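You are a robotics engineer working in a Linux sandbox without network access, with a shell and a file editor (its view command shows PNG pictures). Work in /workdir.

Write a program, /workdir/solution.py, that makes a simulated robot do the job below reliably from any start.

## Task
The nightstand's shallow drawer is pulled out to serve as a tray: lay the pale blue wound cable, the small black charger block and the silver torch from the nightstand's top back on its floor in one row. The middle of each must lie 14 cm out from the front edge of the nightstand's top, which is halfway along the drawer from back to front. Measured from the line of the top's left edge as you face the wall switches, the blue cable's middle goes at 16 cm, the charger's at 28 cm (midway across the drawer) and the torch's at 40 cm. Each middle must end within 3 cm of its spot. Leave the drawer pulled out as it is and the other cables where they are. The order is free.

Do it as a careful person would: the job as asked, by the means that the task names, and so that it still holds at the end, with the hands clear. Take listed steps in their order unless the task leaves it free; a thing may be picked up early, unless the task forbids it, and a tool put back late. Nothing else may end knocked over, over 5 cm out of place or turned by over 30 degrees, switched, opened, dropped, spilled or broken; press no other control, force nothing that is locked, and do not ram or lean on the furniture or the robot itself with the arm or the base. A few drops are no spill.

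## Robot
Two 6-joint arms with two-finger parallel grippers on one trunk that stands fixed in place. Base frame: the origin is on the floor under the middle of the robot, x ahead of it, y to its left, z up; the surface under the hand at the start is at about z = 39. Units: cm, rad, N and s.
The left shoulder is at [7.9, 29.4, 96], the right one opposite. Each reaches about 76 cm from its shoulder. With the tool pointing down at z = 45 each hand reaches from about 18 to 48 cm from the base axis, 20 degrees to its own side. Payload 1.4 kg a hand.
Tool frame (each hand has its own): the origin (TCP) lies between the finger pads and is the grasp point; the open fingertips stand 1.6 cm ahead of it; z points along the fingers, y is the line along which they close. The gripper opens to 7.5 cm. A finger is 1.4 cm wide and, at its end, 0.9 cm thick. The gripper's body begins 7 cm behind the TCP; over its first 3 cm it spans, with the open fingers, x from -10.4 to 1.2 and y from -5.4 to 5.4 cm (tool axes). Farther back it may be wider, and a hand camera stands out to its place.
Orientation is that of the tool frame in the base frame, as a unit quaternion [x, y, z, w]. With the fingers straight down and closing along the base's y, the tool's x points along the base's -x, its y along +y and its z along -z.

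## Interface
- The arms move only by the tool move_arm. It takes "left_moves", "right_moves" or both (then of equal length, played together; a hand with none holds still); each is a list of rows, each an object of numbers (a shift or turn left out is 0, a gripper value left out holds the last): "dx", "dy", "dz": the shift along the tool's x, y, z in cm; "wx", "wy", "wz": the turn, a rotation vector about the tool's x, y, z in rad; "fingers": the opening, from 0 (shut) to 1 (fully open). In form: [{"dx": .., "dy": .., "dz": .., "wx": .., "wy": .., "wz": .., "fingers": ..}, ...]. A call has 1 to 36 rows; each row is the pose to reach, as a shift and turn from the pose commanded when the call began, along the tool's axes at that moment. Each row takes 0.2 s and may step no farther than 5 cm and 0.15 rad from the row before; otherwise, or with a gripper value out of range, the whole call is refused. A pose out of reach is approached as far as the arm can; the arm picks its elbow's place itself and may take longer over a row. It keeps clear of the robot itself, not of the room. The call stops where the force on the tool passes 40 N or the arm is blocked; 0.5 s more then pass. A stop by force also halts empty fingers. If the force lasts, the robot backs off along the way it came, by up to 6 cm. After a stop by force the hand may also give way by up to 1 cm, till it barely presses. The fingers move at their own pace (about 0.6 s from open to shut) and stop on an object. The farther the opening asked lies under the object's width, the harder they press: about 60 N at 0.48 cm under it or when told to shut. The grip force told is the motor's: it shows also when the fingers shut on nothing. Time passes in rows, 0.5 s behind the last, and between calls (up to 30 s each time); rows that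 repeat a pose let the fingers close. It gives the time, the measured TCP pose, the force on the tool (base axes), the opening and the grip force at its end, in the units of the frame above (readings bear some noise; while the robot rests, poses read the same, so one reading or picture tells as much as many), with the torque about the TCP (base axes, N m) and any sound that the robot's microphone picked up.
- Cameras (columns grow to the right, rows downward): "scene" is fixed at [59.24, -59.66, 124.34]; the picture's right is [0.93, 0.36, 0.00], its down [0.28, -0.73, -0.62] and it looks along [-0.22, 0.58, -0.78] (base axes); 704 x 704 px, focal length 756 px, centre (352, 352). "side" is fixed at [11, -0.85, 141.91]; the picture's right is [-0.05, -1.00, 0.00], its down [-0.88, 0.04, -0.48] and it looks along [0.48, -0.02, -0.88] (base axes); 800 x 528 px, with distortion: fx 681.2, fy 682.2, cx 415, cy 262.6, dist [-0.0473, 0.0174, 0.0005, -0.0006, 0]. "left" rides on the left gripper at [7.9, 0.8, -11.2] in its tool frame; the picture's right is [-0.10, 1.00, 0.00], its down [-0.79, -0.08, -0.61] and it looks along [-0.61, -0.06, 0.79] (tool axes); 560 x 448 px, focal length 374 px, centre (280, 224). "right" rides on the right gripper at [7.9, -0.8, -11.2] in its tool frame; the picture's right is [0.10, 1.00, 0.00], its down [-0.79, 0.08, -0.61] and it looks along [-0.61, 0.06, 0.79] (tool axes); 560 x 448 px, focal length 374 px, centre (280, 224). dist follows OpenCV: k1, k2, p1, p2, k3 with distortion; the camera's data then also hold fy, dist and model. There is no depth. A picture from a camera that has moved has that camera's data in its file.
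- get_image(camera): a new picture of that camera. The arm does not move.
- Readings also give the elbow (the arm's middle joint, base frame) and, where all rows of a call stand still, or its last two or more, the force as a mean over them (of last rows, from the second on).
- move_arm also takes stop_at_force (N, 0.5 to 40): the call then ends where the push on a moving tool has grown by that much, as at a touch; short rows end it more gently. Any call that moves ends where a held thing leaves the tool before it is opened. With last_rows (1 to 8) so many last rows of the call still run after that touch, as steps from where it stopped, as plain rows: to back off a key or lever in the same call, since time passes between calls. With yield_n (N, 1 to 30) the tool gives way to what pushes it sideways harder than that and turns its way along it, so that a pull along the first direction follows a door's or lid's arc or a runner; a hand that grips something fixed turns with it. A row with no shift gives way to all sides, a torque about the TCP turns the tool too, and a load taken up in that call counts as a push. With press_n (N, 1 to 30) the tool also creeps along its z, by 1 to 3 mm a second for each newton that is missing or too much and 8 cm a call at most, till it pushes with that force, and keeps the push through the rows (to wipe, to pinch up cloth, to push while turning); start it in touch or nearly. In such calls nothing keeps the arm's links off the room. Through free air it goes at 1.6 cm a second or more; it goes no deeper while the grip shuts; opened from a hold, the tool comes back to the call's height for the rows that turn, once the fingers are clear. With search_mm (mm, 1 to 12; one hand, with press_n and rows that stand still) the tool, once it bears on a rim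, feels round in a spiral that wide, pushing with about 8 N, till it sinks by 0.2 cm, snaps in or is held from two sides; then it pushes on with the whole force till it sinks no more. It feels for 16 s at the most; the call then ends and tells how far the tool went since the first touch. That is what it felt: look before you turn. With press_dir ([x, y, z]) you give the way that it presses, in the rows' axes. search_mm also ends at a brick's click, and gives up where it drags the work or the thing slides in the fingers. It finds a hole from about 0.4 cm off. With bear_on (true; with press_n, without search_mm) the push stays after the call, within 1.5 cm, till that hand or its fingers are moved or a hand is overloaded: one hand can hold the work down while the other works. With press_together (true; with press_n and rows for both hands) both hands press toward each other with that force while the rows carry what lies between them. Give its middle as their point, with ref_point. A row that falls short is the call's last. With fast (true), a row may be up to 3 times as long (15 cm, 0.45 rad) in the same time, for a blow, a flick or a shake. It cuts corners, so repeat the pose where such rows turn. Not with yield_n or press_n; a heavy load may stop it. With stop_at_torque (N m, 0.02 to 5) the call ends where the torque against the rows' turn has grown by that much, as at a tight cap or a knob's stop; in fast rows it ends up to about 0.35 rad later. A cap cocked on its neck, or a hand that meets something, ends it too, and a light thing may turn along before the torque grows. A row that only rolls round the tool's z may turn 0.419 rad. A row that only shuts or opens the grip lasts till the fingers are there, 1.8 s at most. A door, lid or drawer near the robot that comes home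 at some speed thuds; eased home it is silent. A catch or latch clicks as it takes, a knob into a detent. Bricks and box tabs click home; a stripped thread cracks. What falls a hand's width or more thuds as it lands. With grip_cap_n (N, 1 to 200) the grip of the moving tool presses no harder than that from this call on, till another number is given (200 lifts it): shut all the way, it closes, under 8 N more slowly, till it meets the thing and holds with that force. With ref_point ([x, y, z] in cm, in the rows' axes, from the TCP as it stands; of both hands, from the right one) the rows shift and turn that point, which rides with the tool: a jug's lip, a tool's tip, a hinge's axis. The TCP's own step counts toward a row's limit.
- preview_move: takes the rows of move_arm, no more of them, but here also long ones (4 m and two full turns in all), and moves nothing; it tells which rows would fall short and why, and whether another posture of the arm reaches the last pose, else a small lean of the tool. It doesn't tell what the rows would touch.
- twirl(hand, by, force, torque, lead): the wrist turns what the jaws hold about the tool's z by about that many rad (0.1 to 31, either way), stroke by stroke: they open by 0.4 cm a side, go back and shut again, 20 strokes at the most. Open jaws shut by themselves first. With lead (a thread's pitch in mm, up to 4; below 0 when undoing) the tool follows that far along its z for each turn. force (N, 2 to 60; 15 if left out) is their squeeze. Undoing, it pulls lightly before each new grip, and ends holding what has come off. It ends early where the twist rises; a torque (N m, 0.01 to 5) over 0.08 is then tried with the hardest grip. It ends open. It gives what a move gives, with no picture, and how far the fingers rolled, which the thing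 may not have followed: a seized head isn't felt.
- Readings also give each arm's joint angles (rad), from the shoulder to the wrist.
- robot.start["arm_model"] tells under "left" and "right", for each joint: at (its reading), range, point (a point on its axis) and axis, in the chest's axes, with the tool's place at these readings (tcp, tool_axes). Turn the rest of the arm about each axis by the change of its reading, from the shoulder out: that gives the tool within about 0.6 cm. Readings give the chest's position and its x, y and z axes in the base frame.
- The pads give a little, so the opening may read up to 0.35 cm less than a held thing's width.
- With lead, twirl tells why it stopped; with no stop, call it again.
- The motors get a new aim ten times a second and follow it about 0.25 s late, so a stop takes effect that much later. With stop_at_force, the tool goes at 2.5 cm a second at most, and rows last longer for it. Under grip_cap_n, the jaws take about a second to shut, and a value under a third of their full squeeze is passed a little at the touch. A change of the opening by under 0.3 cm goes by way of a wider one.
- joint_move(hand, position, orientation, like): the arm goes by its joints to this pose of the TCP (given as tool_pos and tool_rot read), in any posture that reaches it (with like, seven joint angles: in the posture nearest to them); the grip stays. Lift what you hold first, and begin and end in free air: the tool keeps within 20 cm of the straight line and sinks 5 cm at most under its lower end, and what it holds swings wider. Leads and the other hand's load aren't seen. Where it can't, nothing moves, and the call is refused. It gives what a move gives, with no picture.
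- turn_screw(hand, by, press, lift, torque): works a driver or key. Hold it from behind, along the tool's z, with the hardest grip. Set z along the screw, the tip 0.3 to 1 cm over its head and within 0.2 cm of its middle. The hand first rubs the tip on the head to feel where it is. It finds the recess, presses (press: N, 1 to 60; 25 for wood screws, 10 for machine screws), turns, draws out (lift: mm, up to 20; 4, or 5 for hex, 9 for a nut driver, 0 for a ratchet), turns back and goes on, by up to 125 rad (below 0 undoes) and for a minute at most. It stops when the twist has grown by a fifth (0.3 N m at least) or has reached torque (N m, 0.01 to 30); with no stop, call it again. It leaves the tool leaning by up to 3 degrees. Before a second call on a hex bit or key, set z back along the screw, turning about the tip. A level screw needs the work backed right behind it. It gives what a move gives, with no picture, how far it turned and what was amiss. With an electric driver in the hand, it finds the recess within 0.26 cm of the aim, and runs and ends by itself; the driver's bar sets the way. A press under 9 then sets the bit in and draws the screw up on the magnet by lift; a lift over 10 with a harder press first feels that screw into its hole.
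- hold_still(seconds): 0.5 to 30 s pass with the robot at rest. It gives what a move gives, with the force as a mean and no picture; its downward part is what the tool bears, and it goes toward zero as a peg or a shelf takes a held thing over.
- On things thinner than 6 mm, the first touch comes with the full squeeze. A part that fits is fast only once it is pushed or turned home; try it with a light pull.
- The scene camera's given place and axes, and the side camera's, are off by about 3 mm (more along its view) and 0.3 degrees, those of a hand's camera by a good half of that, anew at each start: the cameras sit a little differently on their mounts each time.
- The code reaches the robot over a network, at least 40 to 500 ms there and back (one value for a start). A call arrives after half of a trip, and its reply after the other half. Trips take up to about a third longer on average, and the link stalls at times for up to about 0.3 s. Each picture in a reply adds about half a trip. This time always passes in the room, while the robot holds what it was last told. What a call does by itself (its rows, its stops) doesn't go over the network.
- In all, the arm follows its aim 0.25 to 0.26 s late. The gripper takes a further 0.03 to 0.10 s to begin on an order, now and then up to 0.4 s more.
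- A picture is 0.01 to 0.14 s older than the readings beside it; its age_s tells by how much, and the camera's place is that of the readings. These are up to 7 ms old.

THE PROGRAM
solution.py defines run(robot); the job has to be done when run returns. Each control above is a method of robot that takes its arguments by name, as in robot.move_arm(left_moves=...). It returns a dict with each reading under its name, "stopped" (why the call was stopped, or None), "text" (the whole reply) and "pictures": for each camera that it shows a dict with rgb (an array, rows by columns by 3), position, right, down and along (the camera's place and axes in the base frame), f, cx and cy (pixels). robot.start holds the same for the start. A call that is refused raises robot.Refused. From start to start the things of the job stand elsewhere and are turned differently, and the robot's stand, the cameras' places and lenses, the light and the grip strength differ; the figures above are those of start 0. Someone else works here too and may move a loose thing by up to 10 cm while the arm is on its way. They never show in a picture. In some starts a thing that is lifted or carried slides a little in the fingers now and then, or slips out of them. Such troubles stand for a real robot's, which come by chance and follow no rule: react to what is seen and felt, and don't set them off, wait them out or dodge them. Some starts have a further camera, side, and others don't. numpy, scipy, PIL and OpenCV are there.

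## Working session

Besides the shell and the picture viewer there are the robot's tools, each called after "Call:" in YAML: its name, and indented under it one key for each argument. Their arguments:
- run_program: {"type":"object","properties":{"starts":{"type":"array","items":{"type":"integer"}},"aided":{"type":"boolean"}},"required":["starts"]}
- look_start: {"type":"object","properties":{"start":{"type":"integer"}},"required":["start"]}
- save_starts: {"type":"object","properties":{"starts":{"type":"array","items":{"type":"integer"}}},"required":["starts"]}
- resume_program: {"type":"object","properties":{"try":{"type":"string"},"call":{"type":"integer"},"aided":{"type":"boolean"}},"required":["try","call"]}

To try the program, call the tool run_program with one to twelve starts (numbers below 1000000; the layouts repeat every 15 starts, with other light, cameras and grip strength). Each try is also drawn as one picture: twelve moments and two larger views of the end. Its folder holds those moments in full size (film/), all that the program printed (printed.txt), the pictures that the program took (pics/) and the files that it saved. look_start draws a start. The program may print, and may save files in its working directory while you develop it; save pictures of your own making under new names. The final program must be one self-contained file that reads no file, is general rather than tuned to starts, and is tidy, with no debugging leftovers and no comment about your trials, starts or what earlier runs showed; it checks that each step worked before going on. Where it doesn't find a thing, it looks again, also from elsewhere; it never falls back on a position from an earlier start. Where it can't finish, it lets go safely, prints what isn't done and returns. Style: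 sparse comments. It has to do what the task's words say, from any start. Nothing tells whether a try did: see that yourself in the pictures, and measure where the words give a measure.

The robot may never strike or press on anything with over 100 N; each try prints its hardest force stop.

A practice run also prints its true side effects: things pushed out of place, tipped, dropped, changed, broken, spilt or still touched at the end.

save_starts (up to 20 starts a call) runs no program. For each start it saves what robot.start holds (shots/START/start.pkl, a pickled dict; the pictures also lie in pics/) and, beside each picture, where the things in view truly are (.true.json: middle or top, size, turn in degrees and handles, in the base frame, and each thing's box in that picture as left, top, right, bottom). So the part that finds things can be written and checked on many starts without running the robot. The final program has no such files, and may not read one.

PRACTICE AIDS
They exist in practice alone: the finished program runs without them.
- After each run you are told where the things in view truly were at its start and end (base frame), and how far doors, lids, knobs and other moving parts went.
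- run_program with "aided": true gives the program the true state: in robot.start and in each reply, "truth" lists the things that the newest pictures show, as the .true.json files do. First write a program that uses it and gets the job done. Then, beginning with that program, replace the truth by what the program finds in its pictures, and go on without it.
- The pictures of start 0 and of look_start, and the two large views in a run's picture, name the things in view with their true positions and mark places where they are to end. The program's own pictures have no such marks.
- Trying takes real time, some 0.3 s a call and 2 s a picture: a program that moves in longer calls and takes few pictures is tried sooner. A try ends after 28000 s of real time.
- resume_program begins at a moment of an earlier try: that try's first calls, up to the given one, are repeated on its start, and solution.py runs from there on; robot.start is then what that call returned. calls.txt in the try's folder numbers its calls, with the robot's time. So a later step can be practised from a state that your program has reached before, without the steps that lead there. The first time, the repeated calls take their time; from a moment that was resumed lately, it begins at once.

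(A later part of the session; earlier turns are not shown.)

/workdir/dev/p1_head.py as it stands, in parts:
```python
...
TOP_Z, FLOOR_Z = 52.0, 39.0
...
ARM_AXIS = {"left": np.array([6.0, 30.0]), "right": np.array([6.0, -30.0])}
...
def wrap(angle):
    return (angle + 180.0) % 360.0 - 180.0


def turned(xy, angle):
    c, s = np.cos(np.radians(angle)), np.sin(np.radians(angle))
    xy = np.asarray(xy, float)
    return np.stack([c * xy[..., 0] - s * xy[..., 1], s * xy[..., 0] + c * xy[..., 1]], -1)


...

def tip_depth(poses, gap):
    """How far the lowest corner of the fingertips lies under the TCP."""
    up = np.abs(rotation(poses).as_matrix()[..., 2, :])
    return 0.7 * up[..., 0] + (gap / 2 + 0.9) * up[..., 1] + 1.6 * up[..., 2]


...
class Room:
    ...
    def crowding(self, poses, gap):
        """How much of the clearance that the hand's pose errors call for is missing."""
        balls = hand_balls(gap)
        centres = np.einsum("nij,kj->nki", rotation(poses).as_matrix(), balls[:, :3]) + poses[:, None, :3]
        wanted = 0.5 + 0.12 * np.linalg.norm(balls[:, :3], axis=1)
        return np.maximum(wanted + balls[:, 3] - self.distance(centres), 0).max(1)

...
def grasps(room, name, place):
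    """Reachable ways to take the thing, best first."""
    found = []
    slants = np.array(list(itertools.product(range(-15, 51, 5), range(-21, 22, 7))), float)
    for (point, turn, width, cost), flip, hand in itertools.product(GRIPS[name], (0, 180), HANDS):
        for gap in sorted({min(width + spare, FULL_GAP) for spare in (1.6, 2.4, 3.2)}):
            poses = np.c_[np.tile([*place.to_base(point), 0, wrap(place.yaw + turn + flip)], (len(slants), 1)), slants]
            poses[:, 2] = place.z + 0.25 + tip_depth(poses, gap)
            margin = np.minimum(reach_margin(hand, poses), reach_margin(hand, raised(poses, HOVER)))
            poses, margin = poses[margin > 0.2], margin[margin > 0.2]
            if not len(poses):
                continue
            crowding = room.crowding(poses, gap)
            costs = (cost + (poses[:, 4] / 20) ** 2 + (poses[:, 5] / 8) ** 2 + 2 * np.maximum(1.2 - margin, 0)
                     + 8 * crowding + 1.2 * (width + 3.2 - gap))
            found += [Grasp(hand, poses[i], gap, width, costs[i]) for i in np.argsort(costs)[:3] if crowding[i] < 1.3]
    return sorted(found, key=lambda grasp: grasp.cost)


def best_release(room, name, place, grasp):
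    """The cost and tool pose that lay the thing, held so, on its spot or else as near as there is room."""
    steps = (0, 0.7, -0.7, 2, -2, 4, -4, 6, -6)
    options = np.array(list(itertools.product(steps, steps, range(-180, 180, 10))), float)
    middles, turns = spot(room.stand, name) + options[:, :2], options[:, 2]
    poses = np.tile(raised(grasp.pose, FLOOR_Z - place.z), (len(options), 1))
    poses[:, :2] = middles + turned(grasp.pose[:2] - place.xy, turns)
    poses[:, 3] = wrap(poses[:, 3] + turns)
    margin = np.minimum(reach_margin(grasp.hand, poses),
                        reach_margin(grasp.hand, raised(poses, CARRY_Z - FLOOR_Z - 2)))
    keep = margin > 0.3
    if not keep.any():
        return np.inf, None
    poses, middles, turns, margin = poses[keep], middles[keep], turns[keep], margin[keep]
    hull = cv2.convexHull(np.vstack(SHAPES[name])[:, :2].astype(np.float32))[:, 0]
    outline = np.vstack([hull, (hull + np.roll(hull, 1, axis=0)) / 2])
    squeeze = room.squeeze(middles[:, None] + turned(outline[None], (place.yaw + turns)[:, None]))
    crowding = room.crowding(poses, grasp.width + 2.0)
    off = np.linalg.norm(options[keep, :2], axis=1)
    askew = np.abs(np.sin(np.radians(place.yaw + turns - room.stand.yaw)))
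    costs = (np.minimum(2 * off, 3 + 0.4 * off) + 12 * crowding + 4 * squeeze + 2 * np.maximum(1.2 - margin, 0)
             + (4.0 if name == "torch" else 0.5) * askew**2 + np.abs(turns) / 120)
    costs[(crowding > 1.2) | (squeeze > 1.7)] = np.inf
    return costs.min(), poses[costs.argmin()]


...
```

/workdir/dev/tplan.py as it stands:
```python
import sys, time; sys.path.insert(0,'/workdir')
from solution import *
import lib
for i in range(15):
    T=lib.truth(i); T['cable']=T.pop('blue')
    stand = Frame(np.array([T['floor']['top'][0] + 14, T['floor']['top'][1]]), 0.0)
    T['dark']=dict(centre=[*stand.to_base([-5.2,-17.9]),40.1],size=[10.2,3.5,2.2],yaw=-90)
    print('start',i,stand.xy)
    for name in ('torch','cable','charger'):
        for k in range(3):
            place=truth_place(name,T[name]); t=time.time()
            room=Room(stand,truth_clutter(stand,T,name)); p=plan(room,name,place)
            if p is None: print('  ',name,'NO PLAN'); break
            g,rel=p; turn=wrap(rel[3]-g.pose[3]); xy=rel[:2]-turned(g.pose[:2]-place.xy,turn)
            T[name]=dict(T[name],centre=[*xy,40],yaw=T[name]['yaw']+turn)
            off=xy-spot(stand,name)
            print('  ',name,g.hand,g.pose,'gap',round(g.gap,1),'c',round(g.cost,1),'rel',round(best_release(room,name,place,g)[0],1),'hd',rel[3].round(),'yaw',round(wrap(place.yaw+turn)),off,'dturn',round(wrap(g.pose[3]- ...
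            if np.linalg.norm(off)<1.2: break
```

```bash
cd /workdir/dev; python3 - <<'E'
s=open('p1_head.py').read()
s=s.replace('''        wanted = 0.5 + 0.12 * np.linalg.norm(balls[:, :3], axis=1)
''','''        centres[..., 2] += balls[:, 2] > 0  # the fingertips are meant to come down to the surface
        wanted = 0.6 + 0.11 * np.hypot(balls[:, 0], balls[:, 2])
''')
s=s.replace('''def tip_depth(''','''def twist(hand, poses):
    out = poses[..., :2] - ARM_AXIS[hand]
    return wrap(poses[..., 3] - np.degrees(np.arctan2(out[..., 1], out[..., 0])))


def tip_depth(''')
s=s.replace('''                     + 8 * crowding + 1.2 * (width + 3.2 - gap))''','''                     + (twist(hand, poses) / 90) ** 2 + 8 * crowding + 1.2 * (width + 3.2 - gap))''')
a=s.index('    squeeze = room.squeeze(middles'); b=s.index('    costs[(crowding > 1.2)')
s=s[:a]+'''    outlines = middles[:, None] + turned(outline[None], (place.yaw + turns)[:, None])
    squeeze = room.squeeze(outlines)
    crowding = room.crowding(poses, grasp.width + 2.0)
    off = np.linalg.norm(options[keep, :2], axis=1)
    askew = np.sin(np.radians(place.yaw + turns - room.stand.yaw)) ** 2
    row_cost = 2 * off + (14.0 if name == "torch" else 1.0) * askew
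    detour_cost = (5 if place.z == TOP_Z else 12) + 0.3 * off + askew
    costs = (np.where(off < 1.2, row_cost, detour_cost) + 12 * crowding + 4 * squeeze
             + 2 * np.maximum(1.2 - margin, 0) + (twist(grasp.hand, poses) / 90) ** 2 + np.abs(turns) / 120)
'''+s[b:]
open('p1_head.py','w').write(s)
E
cat p1_head.py aided_tail.py > ../solution.py; python3 tplan.py
```

```text
start 0 [47. -5.]
   torch right [ 61.5  -24.7   53.99   0.    30.     0.  ] gap 6.6 c 2.3 rel 7.5 hd 40.0 yaw 40 [4. 4.] dturn 0 2.6
   torch right [ 35.08 -14.61  41.4   40.     5.    -7.  ] gap 6.6 c 0.8 rel 3.6 hd 30.0 yaw 30 [0. 0.] dturn 0 3.4
   cable left [ 54.49   9.87  54.49 -86.    15.     7.  ] gap 7.2 c 1.8 rel 0.8 hd -36.0 yaw -36 [0. 0.] dturn 0 0.9
   charger left [50.9   2.   54.47  0.   20.   -7.  ] gap 6.8 c 1.9 rel 0.8 hd -40.0 yaw -40 [0. 0.] dturn 0 0.6
start 1 [47.  0.]
   torch right [ 60.9  -23.1   53.99   0.    30.     0.  ] gap 6.6 c 2.3 rel 7.4 hd 40.0 yaw 40 [4. 4.] dturn 0 2.6
   torch right [35.08 -9.61 41.4  40.    5.   -7.  ] gap 6.6 c 0.8 rel 3.6 hd 30.0 yaw 30 [0. 0.] dturn 0 2.7
   cable left [49.78 17.35 53.9  13.    5.    0.  ] gap 7.2 c 0.2 rel 0.2 hd 3.0 yaw 3 [0. 0.] dturn 0 0.6
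   charger left [50.9   7.   53.98  0.   15.    0.  ] gap 6.8 c 0.7 rel 0.8 hd -40.0 yaw -40 [0. 0.] dturn 0 0.4
start 2 [47.   5.1]
   torch right [ 63.   -19.4   53.96   0.    35.     0.  ] gap 6.6 c 3.1 rel 7.4 hd 40.0 yaw 40 [4. 4.] dturn 0 2.3
   torch right [35.08 -4.51 41.4  40.    5.   -7.  ] gap 6.6 c 0.8 rel 3.6 hd 30.0 yaw 30 [0. 0.] dturn 0 2.5
   cable left [53.58 20.86 53.95 45.   10.    0.  ] gap 7.2 c 0.6 rel 0.5 hd 5.0 yaw -175 [0. 0.] dturn -180 0.9
   charger left [50.9  12.   53.95  0.   10.    0.  ] gap 6.8 c 0.3 rel 0.3 hd -20.0 yaw -20 [0. 0.] dturn 0 0.3
start 3 [47.  0.]
   torch right [ 67.2  -25.2   53.88   0.    45.     0.  ] gap 6.6 c 6.0 rel 7.4 hd 40.0 yaw 40 [4. 4.] dturn 0 1.8
   torch right [35.08 -9.61 41.4  40.    5.   -7.  ] gap 6.6 c 0.8 rel 3.6 hd 30.0 yaw 30 [0. 0.] dturn 0 2.5
   cable left [50.34 17.14 53.9  28.    5.    0.  ] gap 7.2 c 0.3 rel 0.4 hd -2.0 yaw -2 [0. 0.] dturn 0 0.6
   charger left [50.9   7.   53.98  0.   15.    0.  ] gap 6.8 c 0.7 rel 0.8 hd -40.0 yaw -40 [0. 0.] dturn 0 0.2
start 4 [52.  0.]
   torch right [ 62.8  -18.3   53.96   0.    35.     0.  ] gap 6.6 c 3.1 rel 7.5 hd 40.0 yaw 40 [4. 4.] dturn 0 1.8
   torch right [40.08 -9.61 41.4  40.    5.   -7.  ] gap 6.6 c 0.8 rel 3.6 hd 30.0 yaw 30 [0. 0.] dturn 0 2.1
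   cable left [ 57.05  19.58  54.49 -77.    15.     7.  ] gap 7.2 c 1.9 rel 0.8 hd -47.0 yaw 133 [0. 0.] dturn -180 0.7
   charger left [55.9   7.   54.46  0.   25.   -7.  ] gap 6.8 c 2.4 rel 0.7 hd -40.0 yaw -40 [0. 0.] dturn 0 0.3
start 5 [47.  5.]
   torch right [ 62.9  -19.4   53.96   0.    35.     0.  ] gap 6.6 c 3.1 rel 7.4 hd 40.0 yaw 40 [4. 4.] dturn 0 1.8
   torch right [35.08 -4.61 41.4  40.    5.   -7.  ] gap 6.6 c 0.8 rel 3.6 hd 30.0 yaw 30 [0. 0.] dturn 0 1.9
   cable left [ 54.66  20.81  53.98 -78.    15.     0.  ] gap 7.2 c 1.1 rel 0.6 hd -28.0 yaw -28 [0. 0.] dturn 0 1.1
   charger left [50.9  12.   53.95  0.   10.    0.  ] gap 6.8 c 0.3 rel 0.4 hd -20.0 yaw -20 [0. 0.] dturn 0 0.3
start 6 [52. -5.]
   torch right [ 64.9  -30.6   53.93   0.    40.     0.  ] gap 6.6 c 4.0 rel 7.5 hd 40.0 yaw 40 [4. 4.] dturn 0 1.8
   torch right [ 40.08 -14.61  41.4   40.     5.    -7.  ] gap 6.6 c 0.9 rel 3.6 hd 30.0 yaw 30 [0. 0.] dturn 0 2.3
   cable left [ 58.56  11.41  53.99 -14.    30.     0.  ] gap 7.2 c 2.3 rel 1.8 hd 46.0 yaw -134 [0. 0.] dturn -180 1.7
   charger left [55.9   2.   54.43  0.   30.   -7.  ] gap 6.8 c 3.5 rel 0.8 hd -40.0 yaw -40 [0. 0.] dturn 0 0.3
start 7 [52.  0.]
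   torch right [ 64.3  -22.    53.93   0.    40.     0.  ] gap 6.6 c 4.0 rel 7.5 hd 40.0 yaw 40 [4. 4.] dturn 0 2.2
   torch right [40.08 -9.61 41.4  40.    5.   -7.  ] gap 6.6 c 0.8 rel 3.6 hd 30.0 yaw 30 [0. 0.] dturn 0 2.1
   cable left [ 57.27  14.41  54.5  -62.    20.     7.  ] gap 7.2 c 2.5 rel 0.6 hd -52.0 yaw 138 [0. 0.] dturn 170 1.2
   charger left [55.9   7.   54.46  0.   25.   -7.  ] gap 6.8 c 2.4 rel 0.7 hd -40.0 yaw -40 [0. 0.] dturn 0 0.3
start 8 [47.  5.]
   torch right [ 61.6  -16.    53.96   0.    35.     0.  ] gap 6.6 c 3.1 rel 7.4 hd 40.0 yaw 40 [4. 4.] dturn 0 1.8
   torch right [35.08 -4.61 41.4  40.    5.   -7.  ] gap 6.6 c 0.8 rel 3.6 hd 30.0 yaw 30 [0. 0.] dturn 0 2.0
   cable left [ 52.64  21.54  53.95 -55.    10.     0.  ] gap 7.2 c 0.5 rel 0.4 hd -15.0 yaw 165 [0. 0.] dturn -180 0.7
   charger left [50.9  12.   53.95  0.   10.    0.  ] gap 6.8 c 0.3 rel 0.4 hd -20.0 yaw -20 [0. 0.] dturn 0 0.3
start 9 [52.  5.]
   torch right [ 59.8  -11.5   53.96   0.    35.     0.  ] gap 6.6 c 3.1 rel 7.4 hd 40.0 yaw 40 [4. 4.] dturn 0 1.8
   torch right [39.32 -5.25 40.95 40.   10.    0.  ] gap 6.6 c 1.8 rel 7.2 hd 40.0 yaw 40 [0.7 0. ] dturn 0 2.3
   cable left [ 58.    20.18  54.5  -50.    20.     7.  ] gap 7.2 c 2.0 rel 0.7 hd -50.0 yaw 130 [0. 0.] dturn -180 1.3
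   charger left [55.9  12.   53.99  0.   20.    0.  ] gap 6.8 c 1.8 rel 0.7 hd -40.0 yaw -40 [0. 0.] dturn 0 0.5
start 10 [52.  0.]
   torch right [ 67.2  -26.1   53.88   0.    45.     0.  ] gap 6.6 c 5.9 rel 7.5 hd 40.0 yaw 40 [4. 4.] dturn 0 1.6
   torch right [40.08 -9.61 41.4  40.    5.   -7.  ] gap 6.6 c 0.8 rel 3.6 hd 30.0 yaw 30 [0. 0.] dturn 0 1.8
   cable left [ 57.48  20.6   53.99 -10.    20.     0.  ] gap 7.2 c 1.0 rel 0.4 hd -30.0 yaw -30 [0. 0.] dturn 0 0.4
   charger left [55.9   7.   54.46  0.   25.   -7.  ] gap 6.8 c 2.4 rel 0.7 hd -40.0 yaw -40 [0. 0.] dturn 0 0.2
start 11 [47. -5.]
   torch right [ 59.2  -29.4   53.99   0.    20.     0.  ] gap 6.6 c 1.6 rel 6.6 hd 40.0 yaw 40 [2. 2.] dturn 0 1.8
   torch right [ 33.08 -16.61  40.85  40.     0.     0.  ] gap 6.6 c 0.0 rel 3.2 hd 20.0 yaw 20 [0.  0.7] dturn 0 2.5
   cable left [54.11 10.37 54.48 59.   10.   -7.  ] gap 7.2 c 1.9 rel 0.7 hd -1.0 yaw 179 [0. 0.] dturn -180 1.2
   charger left [50.9   2.   54.47  0.   20.   -7.  ] gap 6.8 c 1.9 rel 0.8 hd -40.0 yaw -40 [0. 0.] dturn 0 0.4
start 12 [52.  5.]
   torch right [ 65.1  -17.1   53.88   0.    45.     0.  ] gap 6.6 c 5.1 rel 7.4 hd 40.0 yaw 40 [4. 4.] dturn 0 1.6
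   torch right [39.32 -5.25 40.95 40.   10.    0.  ] gap 6.6 c 1.8 rel 7.2 hd 40.0 yaw 40 [0.7 0. ] dturn 0 1.8
   cable left [57.6  22.29 54.44 85.    5.   -7.  ] gap 7.2 c 2.2 rel 0.8 hd 5.0 yaw 5 [0. 0.] dturn 0 1.5
   charger left [55.9  12.   53.99  0.   20.    0.  ] gap 6.8 c 1.8 rel 0.7 hd -40.0 yaw -40 [0. 0.] dturn 0 0.3
start 13 [52. -5.]
   torch right [ 66.5  -25.8   53.88   0.    45.     0.  ] gap 6.6 c 5.1 rel 7.5 hd 40.0 yaw 40 [4. 4.] dturn 0 1.4
   torch right [ 40.08 -14.61  41.4   40.     5.    -7.  ] gap 6.6 c 0.9 rel 3.6 hd 30.0 yaw 30 [0. 0.] dturn 0 2.1
   cable left [55.2  13.6  53.99  0.   20.    0.  ] gap 7.2 c 1.0 rel 0.7 hd -40.0 yaw 140 [0. 0.] dturn -180 0.7
   charger left [55.9   2.   54.43  0.   30.   -7.  ] gap 6.8 c 3.5 rel 0.8 hd -40.0 yaw -40 [0. 0.] dturn 0 0.2
start 14 [57.  0.]
   torch right [ 65.2  -22.6   53.93   0.    40.     0.  ] gap 6.6 c 4.2 rel 7.5 hd 40.0 yaw 40 [4. 4.] dturn 0 1.7
   torch right [45.08 -9.61 41.46 40.   15.   -7.  ] gap 6.6 c 1.3 rel 12.5 hd 50.0 yaw 50 [0.  0.7] dturn 0 2.0
   cable left [ 61.48  16.02  54.94 -73.    25.    14.  ] gap 7.2 c 6.2 rel 2.3 hd -43.0 yaw -53 [0.7 0. ] dturn 10 1.8
   charger left [60.9   7.   54.32  0.   40.   -7.  ] gap 6.8 c 4.8 rel 1.0 hd -50.0 yaw -50 [0. 0.] dturn 0 0.3
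```

Call:
run_program:
  starts: [0,3,14]
  aided: true

```text
start 0: the program ran to its end; ended at 251 s after 153 calls; force stops 0; side effects: pillow was pushed out of place; picture: runs/003_start0/film.png
truly, at the start (base frame, cm): charger middle [51.7, 2.0, 53.1], turned -90.0 degrees; nightstand drawer top [33.0, -5.0, 39.0], turned -90.0 degrees; torch middle [64.0, -24.7, 54.2], turned 0.0 degrees; wound cable middle [53.5, 9.7, 52.9], turned -86.0 degrees; wound cable middle [55.4, -12.1, 53.4], turned -139.0 degrees; small plug middle [56.8, -4.6, 52.3], turned 123.0 degrees; wound cable middle [41.8, -22.9, 40.1], turned -90.0 degrees; nightstand drawer middle [35.0, -5.0, 41.9], slid to 30.0 (shut 0.0, open 30.0)
truly, at the end (base frame, cm): charger middle [33.0, -5.3, 40.1], turned -86.0 degrees; nightstand drawer top [33.0, -5.0, 39.0], turned -90.0 degrees; torch middle [33.0, -17.4, 41.0], turned 27.0 degrees; wound cable middle [33.6, 7.6, 39.9], turned -37.0 degrees; handset middle [31.4, -62.7, 60.6], turned -90.0 degrees; star key middle [27.3, -68.4, 58.5], slid to -0.0 (shut 0.0, open 0.2); zero key middle [27.3, -70.6, 58.5], slid to -0.0 (shut 0.0, open 0.2); seven key middle [29.7, -68.4, 58.5], slid to -0.0 (shut 0.0, open 0.2); eight key middle [29.7, -70.6, 58.5], slid to -0.0 (shut 0.0, open 0.2); hash key middle [27.3, -72.8, 58.5], slid to -0.0 (shut 0.0, open 0.2); four key middle [32.1, -68.4, 58.5], slid to -0.0 (shut 0.0, open 0.2); nine key middle [29.7, -72.8, 58.5], slid to -0.0 (shut 0.0, open 0.2); five key middle [32.1, -70.6, 58.5], slid to -0.0 (shut 0.0, open 0.2); telephone middle [31.5, -67.5, 57.1], turned -90.0 degrees; one key middle [34.5, -68.4, 58.5], slid to -0.0 (shut 0.0, open 0.2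); six key middle [32.1, -72.8, 58.5], slid to -0.0 (shut 0.0, open 0.2)
truly, parts that move: nightstand drawer slides from 0 (shut) to 300 (open) mm: 300 at the start, 300 to 300 on the way, 300 at the end; night light switch turns from -4 (shut) to 4 (open) degrees: -4.5 at the start, -4.5 to -4.5 on the way, -4.5 at the end; window bed lamp switch turns from -4 (shut) to 4 (open) degrees: -4.5 at the start, -4.5 to -4.5 on the way, -4.5 at the end; wall bed lamp switch turns from -4 (shut) to 4 (open) degrees: -4.5 at the start, -4.5 to -4.5 on the way, -4.5 at the end; room light switch turns from -4 (shut) to 4 (open) degrees: 4.5 at the start, 4.5 to 4.5 on the way, 4.5 at the end; do not disturb switch turns from -4 (shut) to 4 (open) degrees: -4.5 at the start, -4.5 to -4.5 on the way, -4.5 at the end; please clean switch turns from -4 (shut) to 4 (open) degrees: -4.5 at the start, -4.5 to -4.5 on the way, -4.5 at the end; hall light switch turns from -4 (shut) to 4 (open) degrees: 4.5 at the start, 4.5 to 4.5 on the way, 4.5 at the end
4.46 -86.23  15.42   7.84] aim-read [-0.47  0.37 -0.1 ] gap 7.18 None | [53.5, 9.7, 52.9] -86.0 10
   shut [ 54.59   9.72  54.44 -86.41  15.14   7.46] aim-read [-0.34  0.39 -0.33] gap 2.58 None | [54.1, 9.4, 52.9] -75.0 8
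   carry [ 33.1    8.1   57.68 -36.7   14.09   6.88] aim-read [ 0.41 -0.23  0.82] gap 2.58 None | [33.7, 7.8, 56.1] -25.0 9
   set True [ 33.47   7.75  41.55 -36.48  15.46   6.83] aim-read [-0.03  0.57 -0.06] gap 2.58 None | [34.1, 7.4, 40.0] -25.0 8
   open [ 33.48   7.77  41.53 -36.58  15.34   6.8 ] aim-read [-0.04  0.55  0.21] gap 5.96 None | [34.0, 7.4, 39.9] -25.0 10
cable at [33.6, 7.6, 39.9] -37.0 10 off 0.85
charger at [51.7, 2.0, 53.1] -90.0 90 off 19.97
  plan Grasp(hand='left', pose=array([50.9 ,  2.  , 54.47,  0.  , 20.  , -7.  ]), gap=6.800000000000001, width=3.6, cost=np.float64(1.8916341882248449)) [ 32.39  -4.49  41.47 -40.    20.    -7.  ]
   hover [47.69 50.52 72.24 37.04 13.02 11.97] aim-read [0. 0. 0.] gap 7.52 None | [51.7, 2.0, 53.1] -90.0 90
   down False [52.02  1.25 55.66  1.5  22.68 -9.78] aim-read [0. 0. 0.] gap 6.78 None | [51.6, -0.7, 53.1] -97.0 90
   shut [ 52.62   0.16  56.16   2.23  24.39 -12.46] aim-read [-0.6   1.09 -0.74] gap 0.01 None | [52.0, -1.3, 53.2] -100.0 90
   carry [50.62  1.5  56.3   1.39 21.29 -9.84] aim-read [0. 0. 0.] gap 0.01 None | [49.8, -0.1, 53.4] -99.0 90
   open [49.64  2.3  55.97  0.49 19.35 -7.64] aim-read [ 0.98 -0.8   0.57] gap 5.59 None | [49.5, -2.1, 53.1] -106.0 90
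charger at [49.5, -2.1, 53.1] -106.0 90 off 16.75
  plan Grasp(hand='right', pose=array([ 48.73,  -1.88,  54.45, -16.  ,  10.  ,   7.  ]), gap=6.800000000000001, width=3.6, cost=np.float64(1.4574022691361088)) [32.2  -5.06 41.45  4.   10.    7.  ]
   hover [ 48.71  -1.9   60.41 -16.05   9.6    6.81] aim-read [0.02 0.02 0.04] gap 7.49 None | [49.5, -2.1, 53.1] -106.0 90
   down True [ 48.59  -1.92  54.43 -15.95   9.83   6.84] aim-read [-0.12 -0.07  0.1 ] gap 6.82 None | [49.5, -2.1, 53.1] -106.0 90
   shut [ 48.88  -1.83  54.5  -16.11  10.04   7.  ] aim-read [-0.41 -0.16 -0.22] gap 3.52 None | [49.6, -2.2, 53.2] -105.0 90
   carry [31.88 -5.5  57.38  3.67  9.04  6.04] aim-read [0.32 0.44 1.12] gap 3.5 None | [32.5, -5.6, 56.1] -86.0 89
   set True [32.12 -5.2  41.49  3.8  10.1   6.57] aim-read [-0.19 -0.    0.29] gap 3.5 None | [32.9, -5.3, 40.3] -85.0 90
   open [31.9  -5.34 41.45  3.82  9.87  6.46] aim-read [0.03 0.14 0.58] gap 5.67 None | [33.0, -5.3, 40.1] -86.0 90
charger at [33.0, -5.3, 40.1] -86.0 90 off 0.3

start 3: the program ran to its end; ended at 146 s after 101 calls; force stops 0; side effects: none; picture: runs/003_start3/film.png
truly, at the start (base frame, cm): charger middle [51.7, 7.0, 53.1], turned -90.0 degrees; nightstand drawer top [33.0, 0.0, 39.0], turned -90.0 degrees; torch middle [69.7, -25.2, 54.2], turned 0.0 degrees; wound cable middle [50.9, 16.3, 52.9], turned 28.0 degrees; small plug middle [56.8, 0.4, 52.3], turned 123.0 degrees; wound cable middle [55.4, -7.1, 53.4], turned -139.0 degrees; nightstand drawer middle [35.0, 0.0, 41.9], slid to 30.0 (shut 0.0, open 30.0); charging cable middle [75.0, 2.9, 52.3]; wound cable middle [41.8, -17.9, 40.1], turned -90.0 degrees
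truly, at the end (base frame, cm): charger middle [33.5, 0.6, 40.1], turned -131.0 degrees; nightstand drawer top [33.0, 0.0, 39.0], turned -90.0 degrees; torch middle [74.2, -24.8, 53.8], turned -5.0 degrees; wound cable middle [33.0, 13.0, 39.9], turned 4.0 degrees; handset middle [31.4, -57.7, 60.6], turned -90.0 degrees; star key middle [27.3, -63.4, 58.5], slid to -0.0 (shut 0.0, open 0.2); zero key middle [27.3, -65.6, 58.5], slid to -0.0 (shut 0.0, open 0.2); seven key middle [29.7, -63.4, 58.5], slid to -0.0 (shut 0.0, open 0.2); hash key middle [27.3, -67.8, 58.5], slid to -0.0 (shut 0.0, open 0.2); eight key middle [29.7, -65.6, 58.5], slid to -0.0 (shut 0.0, open 0.2); nine key middle [29.7, -67.8, 58.5], slid to -0.0 (shut 0.0, open 0.2); four key middle [32.1, -63.4, 58.5], slid to -0.0 (shut 0.0, open 0.2); five key middle [32.1, -65.6, 58.5], slid to -0.0 (shut 0.0, open 0.2); six key middle [32.1, -67.8, 58.5], slid to -0.0 (shut 0.0, open 0.2); one key middle [34.5, -63.4, 58.5], slid to -0.0 (shut 0.0, open 0.2); telephone middle [31.5, -62.5, 57.1], turned -90.0 degrees
truly, parts that move: nightstand drawer slides from 0 (shut) to 300 (open) mm: 300 at the start, 300 to 300 on the way, 300 at the end; seven key slides from 0 (shut) to 2 (open) mm: -0 at the start, -0 to -0 on the way, -0 at the end; star key slides from 0 (shut) to 2 (open) mm: -0 at the start, -0 to -0 on the way, -0 at the end; four key slides from 0 (shut) to 2 (open) mm: -0 at the start, -0 to -0 on the way, -0 at the end; one key slides from 0 (shut) to 2 (open) mm: -0 at the start, -0 to -0 on the way, -0 at the end; eight key slides from 0 (shut) to 2 (open) mm: -0 at the start, -0 to -0 on the way, -0 at the end; zero key slides from 0 (shut) to 2 (open) mm: -0 at the start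, -0 to -0 on the way, -0 at the end; five key slides from 0 (shut) to 2 (open) mm: -0 at the start, -0 to -0 on the way, -0 at the end
21   1.2 ] aim-read [0. 0. 0.] gap 6.61 None | [74.4, -21.3, 54.2] 3.0 0
   shut [ 64.86 -25.73  54.18  -1.65  38.06   0.2 ] aim-read [0. 0. 0.] gap 0.01 None | [74.2, -24.8, 53.8] -5.0 108
   carry [ 63.2  -25.88  56.25  -1.39  35.17  -0.16] aim-read [0. 0. 0.] gap 0.01 None | [74.2, -24.8, 53.8] -5.0 108
   open [ 63.17 -25.9   56.16  -1.35  35.17  -0.29] aim-read [0.03 0.02 0.09] gap 5.39 None | [74.2, -24.8, 53.8] -5.0 108
torch at [74.2, -24.8, 53.8] -5.0 108 off 43.14
no plan
cable at [50.9, 16.3, 52.9] 28.0 10 off 18.41
  plan Grasp(hand='left', pose=array([50.34, 17.14, 53.9 , 28.  ,  5.  ,  0.  ]), gap=7.2, width=4.0, cost=np.float64(0.3034481478877288)) [32.93 13.   40.9  -2.    5.    0.  ]
   hover [50.35 17.34 60.34 27.81  4.75 -0.35] aim-read [-0.01 -0.2  -0.44] gap 7.49 None | [50.9, 16.3, 52.9] 28.0 10
   down True [50.25 17.13 53.89 28.27  4.81 -0.15] aim-read [-0.16 -0.04 -0.47] gap 7.21 None | [50.9, 16.3, 52.9] 28.0 10
   shut [50.39 17.13 53.78 28.28  5.22 -0.37] aim-read [-0.3  -0.04 -0.36] gap 3.78 None | [50.5, 16.8, 52.9] 33.0 9
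   carry [32.53 13.36 58.11 -1.62  4.35  0.29] aim-read [ 0.4  -0.36  0.39] gap 3.77 None | [32.5, 13.3, 57.1] 4.0 12
   set True [32.91 12.99 41.04 -1.85  4.23  0.53] aim-read [-0.24  0.1  -0.95] gap 3.72 None | [33.1, 13.0, 40.0] 3.0 14
   open [32.97 13.01 41.13 -1.85  4.23  0.53] aim-read [-0.3   0.08 -1.04] gap 6.01 None | [33.0, 13.0, 39.9] 4.0 10
cable at [33.0, 13.0, 39.9] 4.0 10 off 1.0
charger at [51.7, 7.0, 53.1] -90.0 90 off 19.97
  plan Grasp(hand='left', pose=array([50.9 ,  7.  , 53.98,  0.  , 15.  ,  0.  ]), gap=6.800000000000001, width=3.6, cost=np.float64(0.6533270172375939)) [ 32.39   0.51  40.98 -40.    15.     0.  ]
   hover [50.93  7.07 60.53 -0.07 14.59 -0.34] aim-read [-0.03 -0.07 -0.55] gap 7.52 None | [51.7, 7.0, 53.1] -90.0 90
   down True [50.77  7.11 53.96  0.25 14.93 -0.15] aim-read [-0.2  -0.04 -0.44] gap 6.8 None | [51.7, 7.0, 53.1] -90.0 90
   shut [50.9   7.04 54.    0.13 15.17 -0.13] aim-read [-0.33  0.03 -0.48] gap 3.47 None | [51.7, 7.4, 53.2] -91.0 90
   carry [ 32.18   1.25  57.87 -39.49  13.95   0.25] aim-read [ 0.21 -0.74  0.63] gap 3.46 None | [33.0, 1.3, 57.0] -130.0 88
   set True [ 32.52   0.38  41.36 -40.1   14.03   0.1 ] aim-read [-0.56  0.52 -1.36] gap 3.46 None | [33.6, 0.5, 40.2] -131.0 90
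   open [ 32.6    0.36  41.5  -40.07  13.87   0.17] aim-read [-0.64  0.54 -1.5 ] gap 5.65 None | [33.5, 0.6, 40.1] -131.0 90
charger at [33.5, 0.6, 40.1] -131.0 90 off 0.78

start 14: the program ran to its end; ended at 264 s after 185 calls; force stops 0; side effects: none; picture: runs/003_start14/film.png
truly, at the start (base frame, cm): charger middle [61.7, 7.0, 53.1], turned -90.0 degrees; nightstand drawer top [43.0, 0.0, 39.0], turned -90.0 degrees; torch middle [67.7, -22.6, 54.2], turned 0.0 degrees; wound cable middle [60.5, 15.8, 52.9], turned -83.0 degrees; nightstand drawer middle [45.0, 0.0, 41.9], slid to 30.0 (shut 0.0, open 30.0); wound cable middle [65.4, -7.1, 53.4], turned -139.0 degrees; handset middle [41.4, -57.7, 60.6], turned -90.0 degrees; small plug middle [66.8, 0.3, 52.3], turned 123.0 degrees
truly, at the end (base frame, cm): charger middle [43.7, 1.1, 40.1], turned -142.0 degrees; nightstand drawer top [43.4, 0.0, 39.0], turned -90.0 degrees; torch middle [45.0, -12.2, 41.2], turned 21.0 degrees; wound cable middle [43.7, 13.1, 39.9], turned -39.0 degrees; handset cord middle [17.2, -63.3, 55.9]; star key middle [37.3, -63.4, 58.5], slid to -0.0 (shut 0.0, open 0.2); zero key middle [37.3, -65.6, 58.5], slid to -0.0 (shut 0.0, open 0.2); handset middle [41.4, -57.7, 60.6], turned -90.0 degrees; seven key middle [39.7, -63.4, 58.5], slid to -0.0 (shut 0.0, open 0.2); eight key middle [39.7, -65.6, 58.5], slid to -0.0 (shut 0.0, open 0.2); nine key middle [39.7, -67.8, 58.5], slid to -0.0 (shut 0.0, open 0.2); four key middle [42.1, -63.4, 58.5], slid to -0.0 (shut 0.0, open 0.2); five key middle [42.1, -65.6, 58.5], slid to -0.0 (shut 0.0, open 0.2); six key middle [42.1, -67.8, 58.5], slid to -0.0 (shut 0.0, open 0.2); telephone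 middle [41.5, -62.5, 57.1], turned -90.0 degrees; one key middle [44.5, -63.4, 58.5], slid to -0.0 (shut 0.0, open 0.2)
truly, parts that move: nightstand drawer slides from 0 (shut) to 300 (open) mm: 300 at the start, 295.9 to 300 on the way, 295.9 at the end; night light switch turns from -4 (shut) to 4 (open) degrees: -4.5 at the start, -4.5 to -4.5 on the way, -4.5 at the end; window bed lamp switch turns from -4 (shut) to 4 (open) degrees: -4.5 at the start, -4.5 to -4.5 on the way, -4.5 at the end; wall bed lamp switch turns from -4 (shut) to 4 (open) degrees: -4.5 at the start, -4.5 to -4.5 on the way, -4.5 at the end; hall light switch turns from -4 (shut) to 4 (open) degrees: 4.5 at the start, 4.5 to 4.5 on the way, 4.5 at the end; room light switch turns from -4 (shut) to 4 (open) degrees: 4.5 at the start, 4.5 to 4.5 on the way, 4.5 at the end; star key slides from 0 (shut) to 2 (open) mm: -0 at the start, -0 to -0 on the way, -0 at the end; zero key slides from 0 (shut) to 2 (open) mm: -0 at the start, -0 to -0 on the way, -0 at the end
1.34] gap 2.47 None | [61.1, 15.3, 52.9] -62.0 10
   carry [ 43.82  13.16  57.89 -42.98  23.9   13.67] aim-read [ 0.62 -0.48  0.61] gap 2.47 None | [44.6, 13.4, 55.8] -33.0 12
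   set True [ 44.8   12.54  41.87 -43.25  27.38  14.69] aim-read [-1.36  0.76 -0.61] gap 2.47 None | [45.7, 12.8, 39.9] -33.0 13
   open [ 45.11  13.48  42.34 -43.14  27.2   16.61] aim-read [-1.67 -0.18 -0.62] gap 6.02 None | [45.7, 12.9, 39.9] -35.0 10
cable at [45.2, 13.1, 39.9] -46.0 10 off 2.46
  plan Grasp(hand='left', pose=array([ 45.85,  13.87,  41.48, -46.  ,  10.  ,   7.  ]), gap=7.2, width=4.0, cost=np.float64(1.6238922462236163)) [ 43.18  12.99  41.48 -16.    10.     7.  ]
   hover [ 46.38  13.72  47.84 -45.66  10.78   7.3 ] aim-read [-0.53  0.15 -0.36] gap 7.49 None | [45.2, 13.1, 39.9] -46.0 10
   down True [ 45.91  13.82  41.51 -46.04  10.86   7.38] aim-read [-0.69  0.13 -0.57] gap 7.18 None | [45.2, 13.1, 39.9] -46.0 10
   shut [ 45.78  13.85  41.3  -46.11  10.39   7.3 ] aim-read [-0.56  0.1  -0.61] gap 2.75 None | [46.0, 13.6, 39.9] -55.0 8
   carry [ 42.52  13.39  44.15 -16.     9.18   6.52] aim-read [ 0.66 -0.4   0.54] gap 2.75 None | [43.4, 13.4, 42.6] -25.0 9
   set True [ 43.36  12.86  41.27 -15.99  11.07   6.33] aim-read [-1.04  0.51 -0.44] gap 2.75 None | [44.3, 13.0, 39.9] -25.0 10
   open [ 43.03  13.39  41.33 -16.07  10.44   7.52] aim-read [-0.71 -0.02 -0.25] gap 5.99 None | [44.3, 13.0, 39.9] -25.0 10
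cable at [43.3, 13.1, 39.9] -39.0 10 off 1.14
charger at [61.7, 7.0, 53.1] -90.0 90 off 19.97
  plan Grasp(hand='left', pose=array([60.9 ,  7.  , 54.32,  0.  , 40.  , -7.  ]), gap=6.800000000000001, width=3.6, cost=np.float64(4.829414538561875)) [ 42.49   0.61  41.32 -50.    40.    -7.  ]
   hover [61.17  7.24 60.97  0.22 40.2  -7.29] aim-read [-0.27 -0.24 -0.65] gap 7.5 None | [61.7, 7.0, 53.1] -90.0 90
   down True [61.05  7.01 54.77 -0.26 40.44 -6.26] aim-read [-0.82 -0.02 -1.45] gap 6.81 None | [61.7, 7.0, 53.1] -90.0 90
   shut [61.48  6.96 54.75  0.22 41.65 -6.71] aim-read [-1.25  0.03 -1.63] gap 3.48 None | [62.4, 8.0, 53.2] -96.0 90
   carry [ 41.99   1.28  57.64 -49.14  38.5   -7.37] aim-read [ 0.5  -0.67  0.86] gap 3.48 None | [43.0, 1.9, 55.8] -146.0 86
   set True [ 42.87   0.54  41.93 -50.06  41.75  -6.17] aim-read [-1.38  0.65 -1.06] gap 3.48 None | [43.9, 1.3, 40.2] -146.0 89
   open [ 42.42   0.14  42.03 -50.38  42.5   -7.34] aim-read [-0.93  1.05 -0.96] gap 5.63 None | [43.9, 1.0, 40.1] -147.0 90
charger at [43.7, 1.1, 40.1] -142.0 90 off 1.3
```

```bash
cd /workdir; sed -i 's/np.float64//g' runs/003_*/printed.txt; cut -c1-190 runs/003_start0/printed.txt | head -42; echo; cut -c1-190 runs/003_start3/printed.txt | head -12; echo;  cut -c1-190 runs/003_start14/printed.txt | head -30; ls runs/003_start0
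```

```text
torch at [64.0, -24.7, 54.2] 0.0 0 off 31.94
  plan Grasp(hand='right', pose=array([ 61.5 , -24.7 ,  53.99,   0.  ,  30.  ,   0.  ]), gap=6.6, width=3.4, cost=(2.2536736354824374)) [ 35.08 -14.61  40.99  40.    30.     0.  ]
   hover [ 61.47 -24.8   60.43   0.31  29.66   0.15] aim-read [ 0.03  0.1  -0.44] gap 7.49 None | [64.0, -24.7, 54.2] 0.0 0
   down True [ 61.61 -24.77  53.98  -0.07  29.91   0.26] aim-read [-0.25  0.14 -0.57] gap 6.62 None | [64.0, -24.7, 54.2] 0.0 0
   shut [ 61.76 -24.69  54.04   0.02  30.27   0.35] aim-read [-0.4   0.06 -0.63] gap 2.91 None | [64.0, -24.9, 54.2] 1.0 0
   carry [ 59.63 -24.9   56.58   0.25  26.82  -0.06] aim-read [0. 0. 0.] gap 2.91 None | [61.7, -25.1, 56.4] 1.0 4
   open [ 60.68 -24.77  57.62   0.09  28.85   0.09] aim-read [-1.05 -0.13 -1.04] gap 5.38 None | [61.2, -28.0, 54.0] -1.0 72
torch at [61.2, -28.0, 54.0] -1.0 72 off 30.27
  plan Grasp(hand='right', pose=array([ 58.7 , -27.96,  53.99,  -1.  ,  20.  ,   0.  ]), gap=6.6, width=3.4, cost=(1.0012806219380872)) [ 33.06 -16.57  40.99  39.    20.     0.  ]
   hover [ 60.12 -27.74  65.28  -1.27  23.2    0.5 ] aim-read [0. 0. 0.] gap 7.48 None | [61.2, -28.0, 54.0] -1.0 72
   down True [ 58.65 -27.95  53.78  -1.24  20.51  -0.24] aim-read [-0.2  -0.09  0.18] gap 6.57 None | [61.2, -28.0, 54.0] -1.0 72
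   shut [ 58.67 -27.92  53.92  -1.14  20.17  -0.15] aim-read [-0.22 -0.12  0.04] gap 2.88 None | [61.2, -28.3, 54.0] 3.0 72
   carry [ 31.84 -17.22  57.35  38.48  17.5    0.23] aim-read [1.22 0.65 1.15] gap 2.87 None | [34.0, -16.0, 57.4] 42.0 72
   set True [ 33.   -16.66  40.94  39.01  19.07  -0.29] aim-read [0.42 0.3  0.49] gap 2.87 None | [35.4, -15.4, 41.1] 43.0 71
   open [ 33.36 -16.39  40.99  39.07  19.66  -0.38] aim-read [0.06 0.03 0.44] gap 5.41 None | [35.3, -15.4, 41.0] 42.0 72
torch at [35.3, -15.4, 41.0] 42.0 72 off 2.8
  plan Grasp(hand='right', pose=array([ 33.44, -17.07,  40.85,  42.  ,   0.  ,   0.  ]), gap=6.6, width=3.4, cost=(0.034746088677143426)) [ 30.68 -17.94  40.85  22.     0.     0.  ]
   hover [ 33.66 -16.98  46.73  41.58  -0.15  -0.07] aim-read [-0.22 -0.09  0.12] gap 7.49 None | [35.3, -15.4, 41.0] 42.0 72
   down True [ 33.56 -17.01  40.82  41.58   0.43  -0.16] aim-read [-0.26 -0.15  0.25] gap 6.56 None | [35.3, -15.4, 41.0] 42.0 72
   shut [ 33.53 -16.96  40.81  41.94   0.28  -0.23] aim-read [-0.23 -0.2   0.26] gap 2.91 None | [35.6, -15.8, 41.0] 46.0 72
   carry [ 29.65 -18.28  44.1   22.37  -1.08  -0.14] aim-read [1.03 0.34 0.97] gap 2.91 None | [32.0, -17.7, 44.3] 27.0 72
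   set True [ 30.6  -18.    40.79  21.9    0.09  -0.13] aim-read [ 0.06 -0.08  0.39] gap 2.91 None | [33.0, -17.4, 41.1] 26.0 72
   open [ 30.63 -17.95  40.79  22.01   0.09  -0.13] aim-read [ 0.03 -0.13  0.39] gap 5.39 None | [33.0, -17.4, 41.0] 27.0 72
torch at [33.0, -17.4, 41.0] 27.0 72 off 0.4
cable at [53.5, 9.7, 52.9] -86.0 10 off 20.68
  plan Grasp(hand='left', pose=array([ 54.49,   9.87,  54.49, -86.  ,  15.  ,   7.  ]), gap=7.2, width=4.0, cost=(1.8252221058266636)) [ 33.51   7.87  41.49 -36.    15.     7.  ]
   hover [ 51.69  19.89  70.   -47.64  23.15   9.57] aim-read [0. 0. 0.] gap 7.51 None | [53.5, 9.7, 52.9] -86.0 10
   down True [ 54.72   9.74  54.46 -86.23  15.42   7.84] aim-read [-0.47  0.37 -0.1 ] gap 7.18 None | [53.5, 9.7, 52.9] -86.0 10
   shut [ 54.59   9.72  54.44 -86.41  15.14   7.46] aim-read [-0.34  0.39 -0.33] gap 2.58 None | [54.1, 9.4, 52.9] -75.0 8
   carry [ 33.1    8.1   57.68 -36.7   14.09   6.88] aim-read [ 0.41 -0.23  0.82] gap 2.58 None | [33.7, 7.8, 56.1] -25.0 9
   set True [ 33.47   7.75  41.55 -36.48  15.46   6.83] aim-read [-0.03  0.57 -0.06] gap 2.58 None | [34.1, 7.4, 40.0] -25.0 8
   open [ 33.48   7.77  41.53 -36.58  15.34   6.8 ] aim-read [-0.04  0.55  0.21] gap 5.96 None | [34.0, 7.4, 39.9] -25.0 10
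cable at [33.6, 7.6, 39.9] -37.0 10 off 0.85
charger at [51.7, 2.0, 53.1] -90.0 90 off 19.97
  plan Grasp(hand='left', pose=array([50.9 ,  2.  , 54.47,  0.  , 20.  , -7.  ]), gap=6.800000000000001, width=3.6, cost=(1.8916341882248449)) [ 32.39  -4.49  41.47 -40.    20.    -7.  ]
   hover [47.69 50.52 72.24 37.04 13.02 11.97] aim-read [0. 0. 0.] gap 7.52 None | [51.7, 2.0, 53.1] -90.0 90
   down False [52.02  1.25 55.66  1.5  22.68 -9.78] aim-read [0. 0. 0.] gap 6.78 None | [51.6, -0.7, 53.1] -97.0 90
   shut [ 52.62   0.16  56.16   2.23  24.39 -12.46] aim-read [-0.6   1.09 -0.74] gap 0.01 None | [52.0, -1.3, 53.2] -100.0 90
   carry [50.62  1.5  56.3   1.39 21.29 -9.84] aim-read [0. 0. 0.] gap 0.01 None | [49.8, -0.1, 53.4] -99.0 90
   open [49.64  2.3  55.97  0.49 19.35 -7.64] aim-read [ 0.98 -0.8   0.57] gap 5.59 None | [49.5, -2.1, 53.1] -106.0 90
charger at [49.5, -2.1, 53.1] -106.0 90 off 16.75
  plan Grasp(hand='right', pose=array([ 48.73,  -1.88,  54.45, -16.  ,  10.  ,   7.  ]), gap=6.800000000000001, width=3.6, cost=(1.4574022691361088)) [32.2  -5.06 41.45  4.   10.    7.  ]

torch at [69.7, -25.2, 54.2] 0.0 0 off 39.0
  plan Grasp(hand='right', pose=array([ 67.2 , -25.2 ,  53.88,   0.  ,  45.  ,   0.  ]), gap=6.6, width=3.4, cost=(6.041113147634111)) [35.08 -9.61 40.88 40.   45.    0.  ]
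   hover [ 67.19 -25.32  60.37   0.09  44.67   0.09] aim-read [ 0.01  0.12 -0.49] gap 7.52 None | [69.7, -25.2, 54.2] 0.0 0
   down True [ 67.25 -25.27  53.87   0.02  45.69   0.24] aim-read [-0.5   0.15 -0.61] gap 6.59 None | [69.7, -25.2, 54.2] 0.0 0
   shut [ 67.38 -25.36  53.9   -0.09  45.8   -0.09] aim-read [-0.63  0.24 -0.64] gap 2.92 None | [69.8, -25.6, 54.2] 0.0 0
   carry [ 64.96 -25.54  56.09   0.22  41.73  -0.57] aim-read [0. 0. 0.] gap 2.92 None | [67.2, -25.8, 56.0] -1.0 5
   open [ 65.71 -25.36  56.94   0.12  43.07  -0.29] aim-read [-0.75 -0.18 -0.85] gap 5.42 None | [66.7, -25.8, 54.2] -1.0 0
torch at [66.7, -25.8, 54.2] -1.0 0 off 36.42
  plan Grasp(hand='right', pose=array([ 64.2 , -25.76,  53.96,  -1.  ,  35.  ,   0.  ]), gap=6.6, width=3.4, cost=(3.441578617763151)) [35.06 -9.57 40.96 39.   35.    0.  ]
   hover [ 65.62 -25.47  65.75  -1.15  38.06   0.88] aim-read [0. 0. 0.] gap 7.48 None | [66.7, -25.8, 54.2] -1.0 0
   down False [ 66.87 -25.38  56.54  -1.55  41.21   1.2 ] aim-read [0. 0. 0.] gap 6.61 None | [74.4, -21.3, 54.2] 3.0 0
   shut [ 64.86 -25.73  54.18  -1.65  38.06   0.2 ] aim-read [0. 0. 0.] gap 0.01 None | [74.2, -24.8, 53.8] -5.0 108

torch at [67.7, -22.6, 54.2] 0.0 0 off 26.88
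  plan Grasp(hand='right', pose=array([ 65.2 , -22.6 ,  53.93,   0.  ,  40.  ,   0.  ]), gap=6.6, width=3.4, cost=(4.199355974349225)) [45.08 -9.61 40.93 40.   40.    0.  ]
   hover [ 65.3  -22.59  60.34   0.04  39.88   0.23] aim-read [-0.1  -0.01 -0.41] gap 7.48 None | [67.7, -22.6, 54.2] 0.0 0
   down True [ 65.42 -22.65  54.19  -0.06  42.09   0.14] aim-read [-1.19 -0.09 -1.26] gap 6.6 None | [67.7, -22.6, 54.2] 0.0 0
   shut [ 65.31 -22.77  54.11   0.02  42.2   -0.38] aim-read [-1.08  0.03 -1.18] gap 2.92 None | [67.7, -23.1, 54.2] -3.0 0
   carry [ 62.39 -23.24  56.29   0.27  36.61  -0.81] aim-read [0. 0. 0.] gap 2.92 None | [64.7, -23.3, 56.1] -3.0 6
   open [ 63.02 -23.    56.86   0.19  37.92  -0.55] aim-read [-0.63 -0.24 -0.57] gap 5.4 None | [64.4, -23.3, 54.2] -3.0 0
torch at [64.4, -23.3, 54.2] -3.0 0 off 24.2
  plan Grasp(hand='right', pose=array([ 61.9 , -23.17,  53.99,  -3.  ,  30.  ,   0.  ]), gap=6.6, width=3.4, cost=(2.262262948841374)) [45.   -9.5  40.99 37.   30.    0.  ]
   hover [ 63.31 -22.88  65.66  -3.37  33.47   1.25] aim-read [0. 0. 0.] gap 7.48 None | [64.4, -23.3, 54.2] -3.0 0
   down True [ 62.06 -23.15  54.08  -2.96  30.38  -0.03] aim-read [-0.47 -0.08 -0.26] gap 6.6 None | [64.4, -23.3, 54.2] -3.0 0
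   shut [ 62.11 -23.15  54.09  -2.84  30.52  -0.06] aim-read [-0.52 -0.08 -0.27] gap 2.93 None | [64.4, -23.6, 54.2] -6.0 0
   carry [ 60.05 -23.47  56.16  -2.58  27.56  -0.55] aim-read [0. 0. 0.] gap 2.91 None | [62.2, -23.8, 56.0] -6.0 3
   open [ 60.75 -23.38  57.01  -2.74  28.61  -0.36] aim-read [-0.7  -0.09 -0.85] gap 5.38 None | [61.1, -23.8, 54.1] -4.0 2
torch at [61.1, -23.8, 54.1] -4.0 2 off 21.61
  plan Grasp(hand='right', pose=array([ 58.61, -23.63,  53.99,  -4.  ,  20.  ,   0.  ]), gap=6.6, width=3.4, cost=(1.3655008807556699)) [ 42.98 -11.47  40.99  36.    20.     0.  ]
   hover [ 60.41 -23.53  65.29  -4.35  23.07   0.65] aim-read [0. 0. 0.] gap 7.48 None | [61.1, -23.8, 54.1] -4.0 2
   down True [ 58.61 -23.53  53.92  -4.18  19.83  -0.08] aim-read [ 0.32 -0.23  0.08] gap 6.59 None | [61.1, -23.8, 54.1] -4.0 2
   shut [ 58.59 -23.61  53.91  -4.01  19.48  -0.36] aim-read [ 0.34 -0.15  0.09] gap 2.89 None | [61.0, -24.0, 54.1] -7.0 2
   carry [ 56.95 -23.84  56.48  -3.8   16.83  -0.94] aim-read [0. 0. 0.] gap 2.89 None | [59.3, -24.2, 56.4] -7.0 1
   open [ 57.48 -23.73  56.96  -3.96  17.87  -0.65] aim-read [-0.53 -0.11 -0.48] gap 5.4 None | [58.6, -24.1, 54.0] -6.0 4
torch at [58.6, -24.1, 54.0] -6.0 4 off 19.74
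  plan Grasp(hand='right', pose=array([ 57.11, -23.94,  54.46,  -6.  ,  15.  ,   7.  ]), gap=6.6, width=3.4, cost=(2.3482213803630643)) [ 42.33 -12.61  41.46  24.    15.     7.  ]
   hover [ 58.3  -23.85  62.42  -6.23  17.14   7.44] aim-read [-1.19 -0.09 -1.96] gap 7.5 None | [58.6, -24.1, 54.0] -6.0 4
   down True [ 56.9  -23.92  54.09  -5.9   14.85   7.02] aim-read [-0.03 -0.04  0.59] gap 6.59 None | [58.6, -24.1, 54.0] -6.0 4
   shut [ 56.51 -23.93  53.94  -5.93  13.93   6.85] aim-read [ 0.36 -0.03  0.49] gap 2.89 None | [58.5, -24.2, 54.0] -8.0 3
   carry [ 41.26 -13.4   57.33  23.55  12.2    7.23] aim-read [1.07 0.79 1.17] gap 2.89 None | [43.0, -13.1, 57.3] 21.0 1
   set True [ 42.7  -12.39  41.15  23.75  13.02   7.16] aim-read [ 0.08  0.02 -0.41] gap 2.82 None | [44.7, -12.2, 41.2] 21.0 0
   open [ 42.96 -11.65  41.22  23.65  15.14   8.28] aim-read [-0.18 -0.72 -0.23] gap 5.4 None | [44.7, -12.2, 41.2] 21.0 0
cable at [60.5, 15.8, 52.9] -83.0 10 off 17.91
calls.txt
film
film.png
log.pkl
pics
printed.txt
solution.py
```

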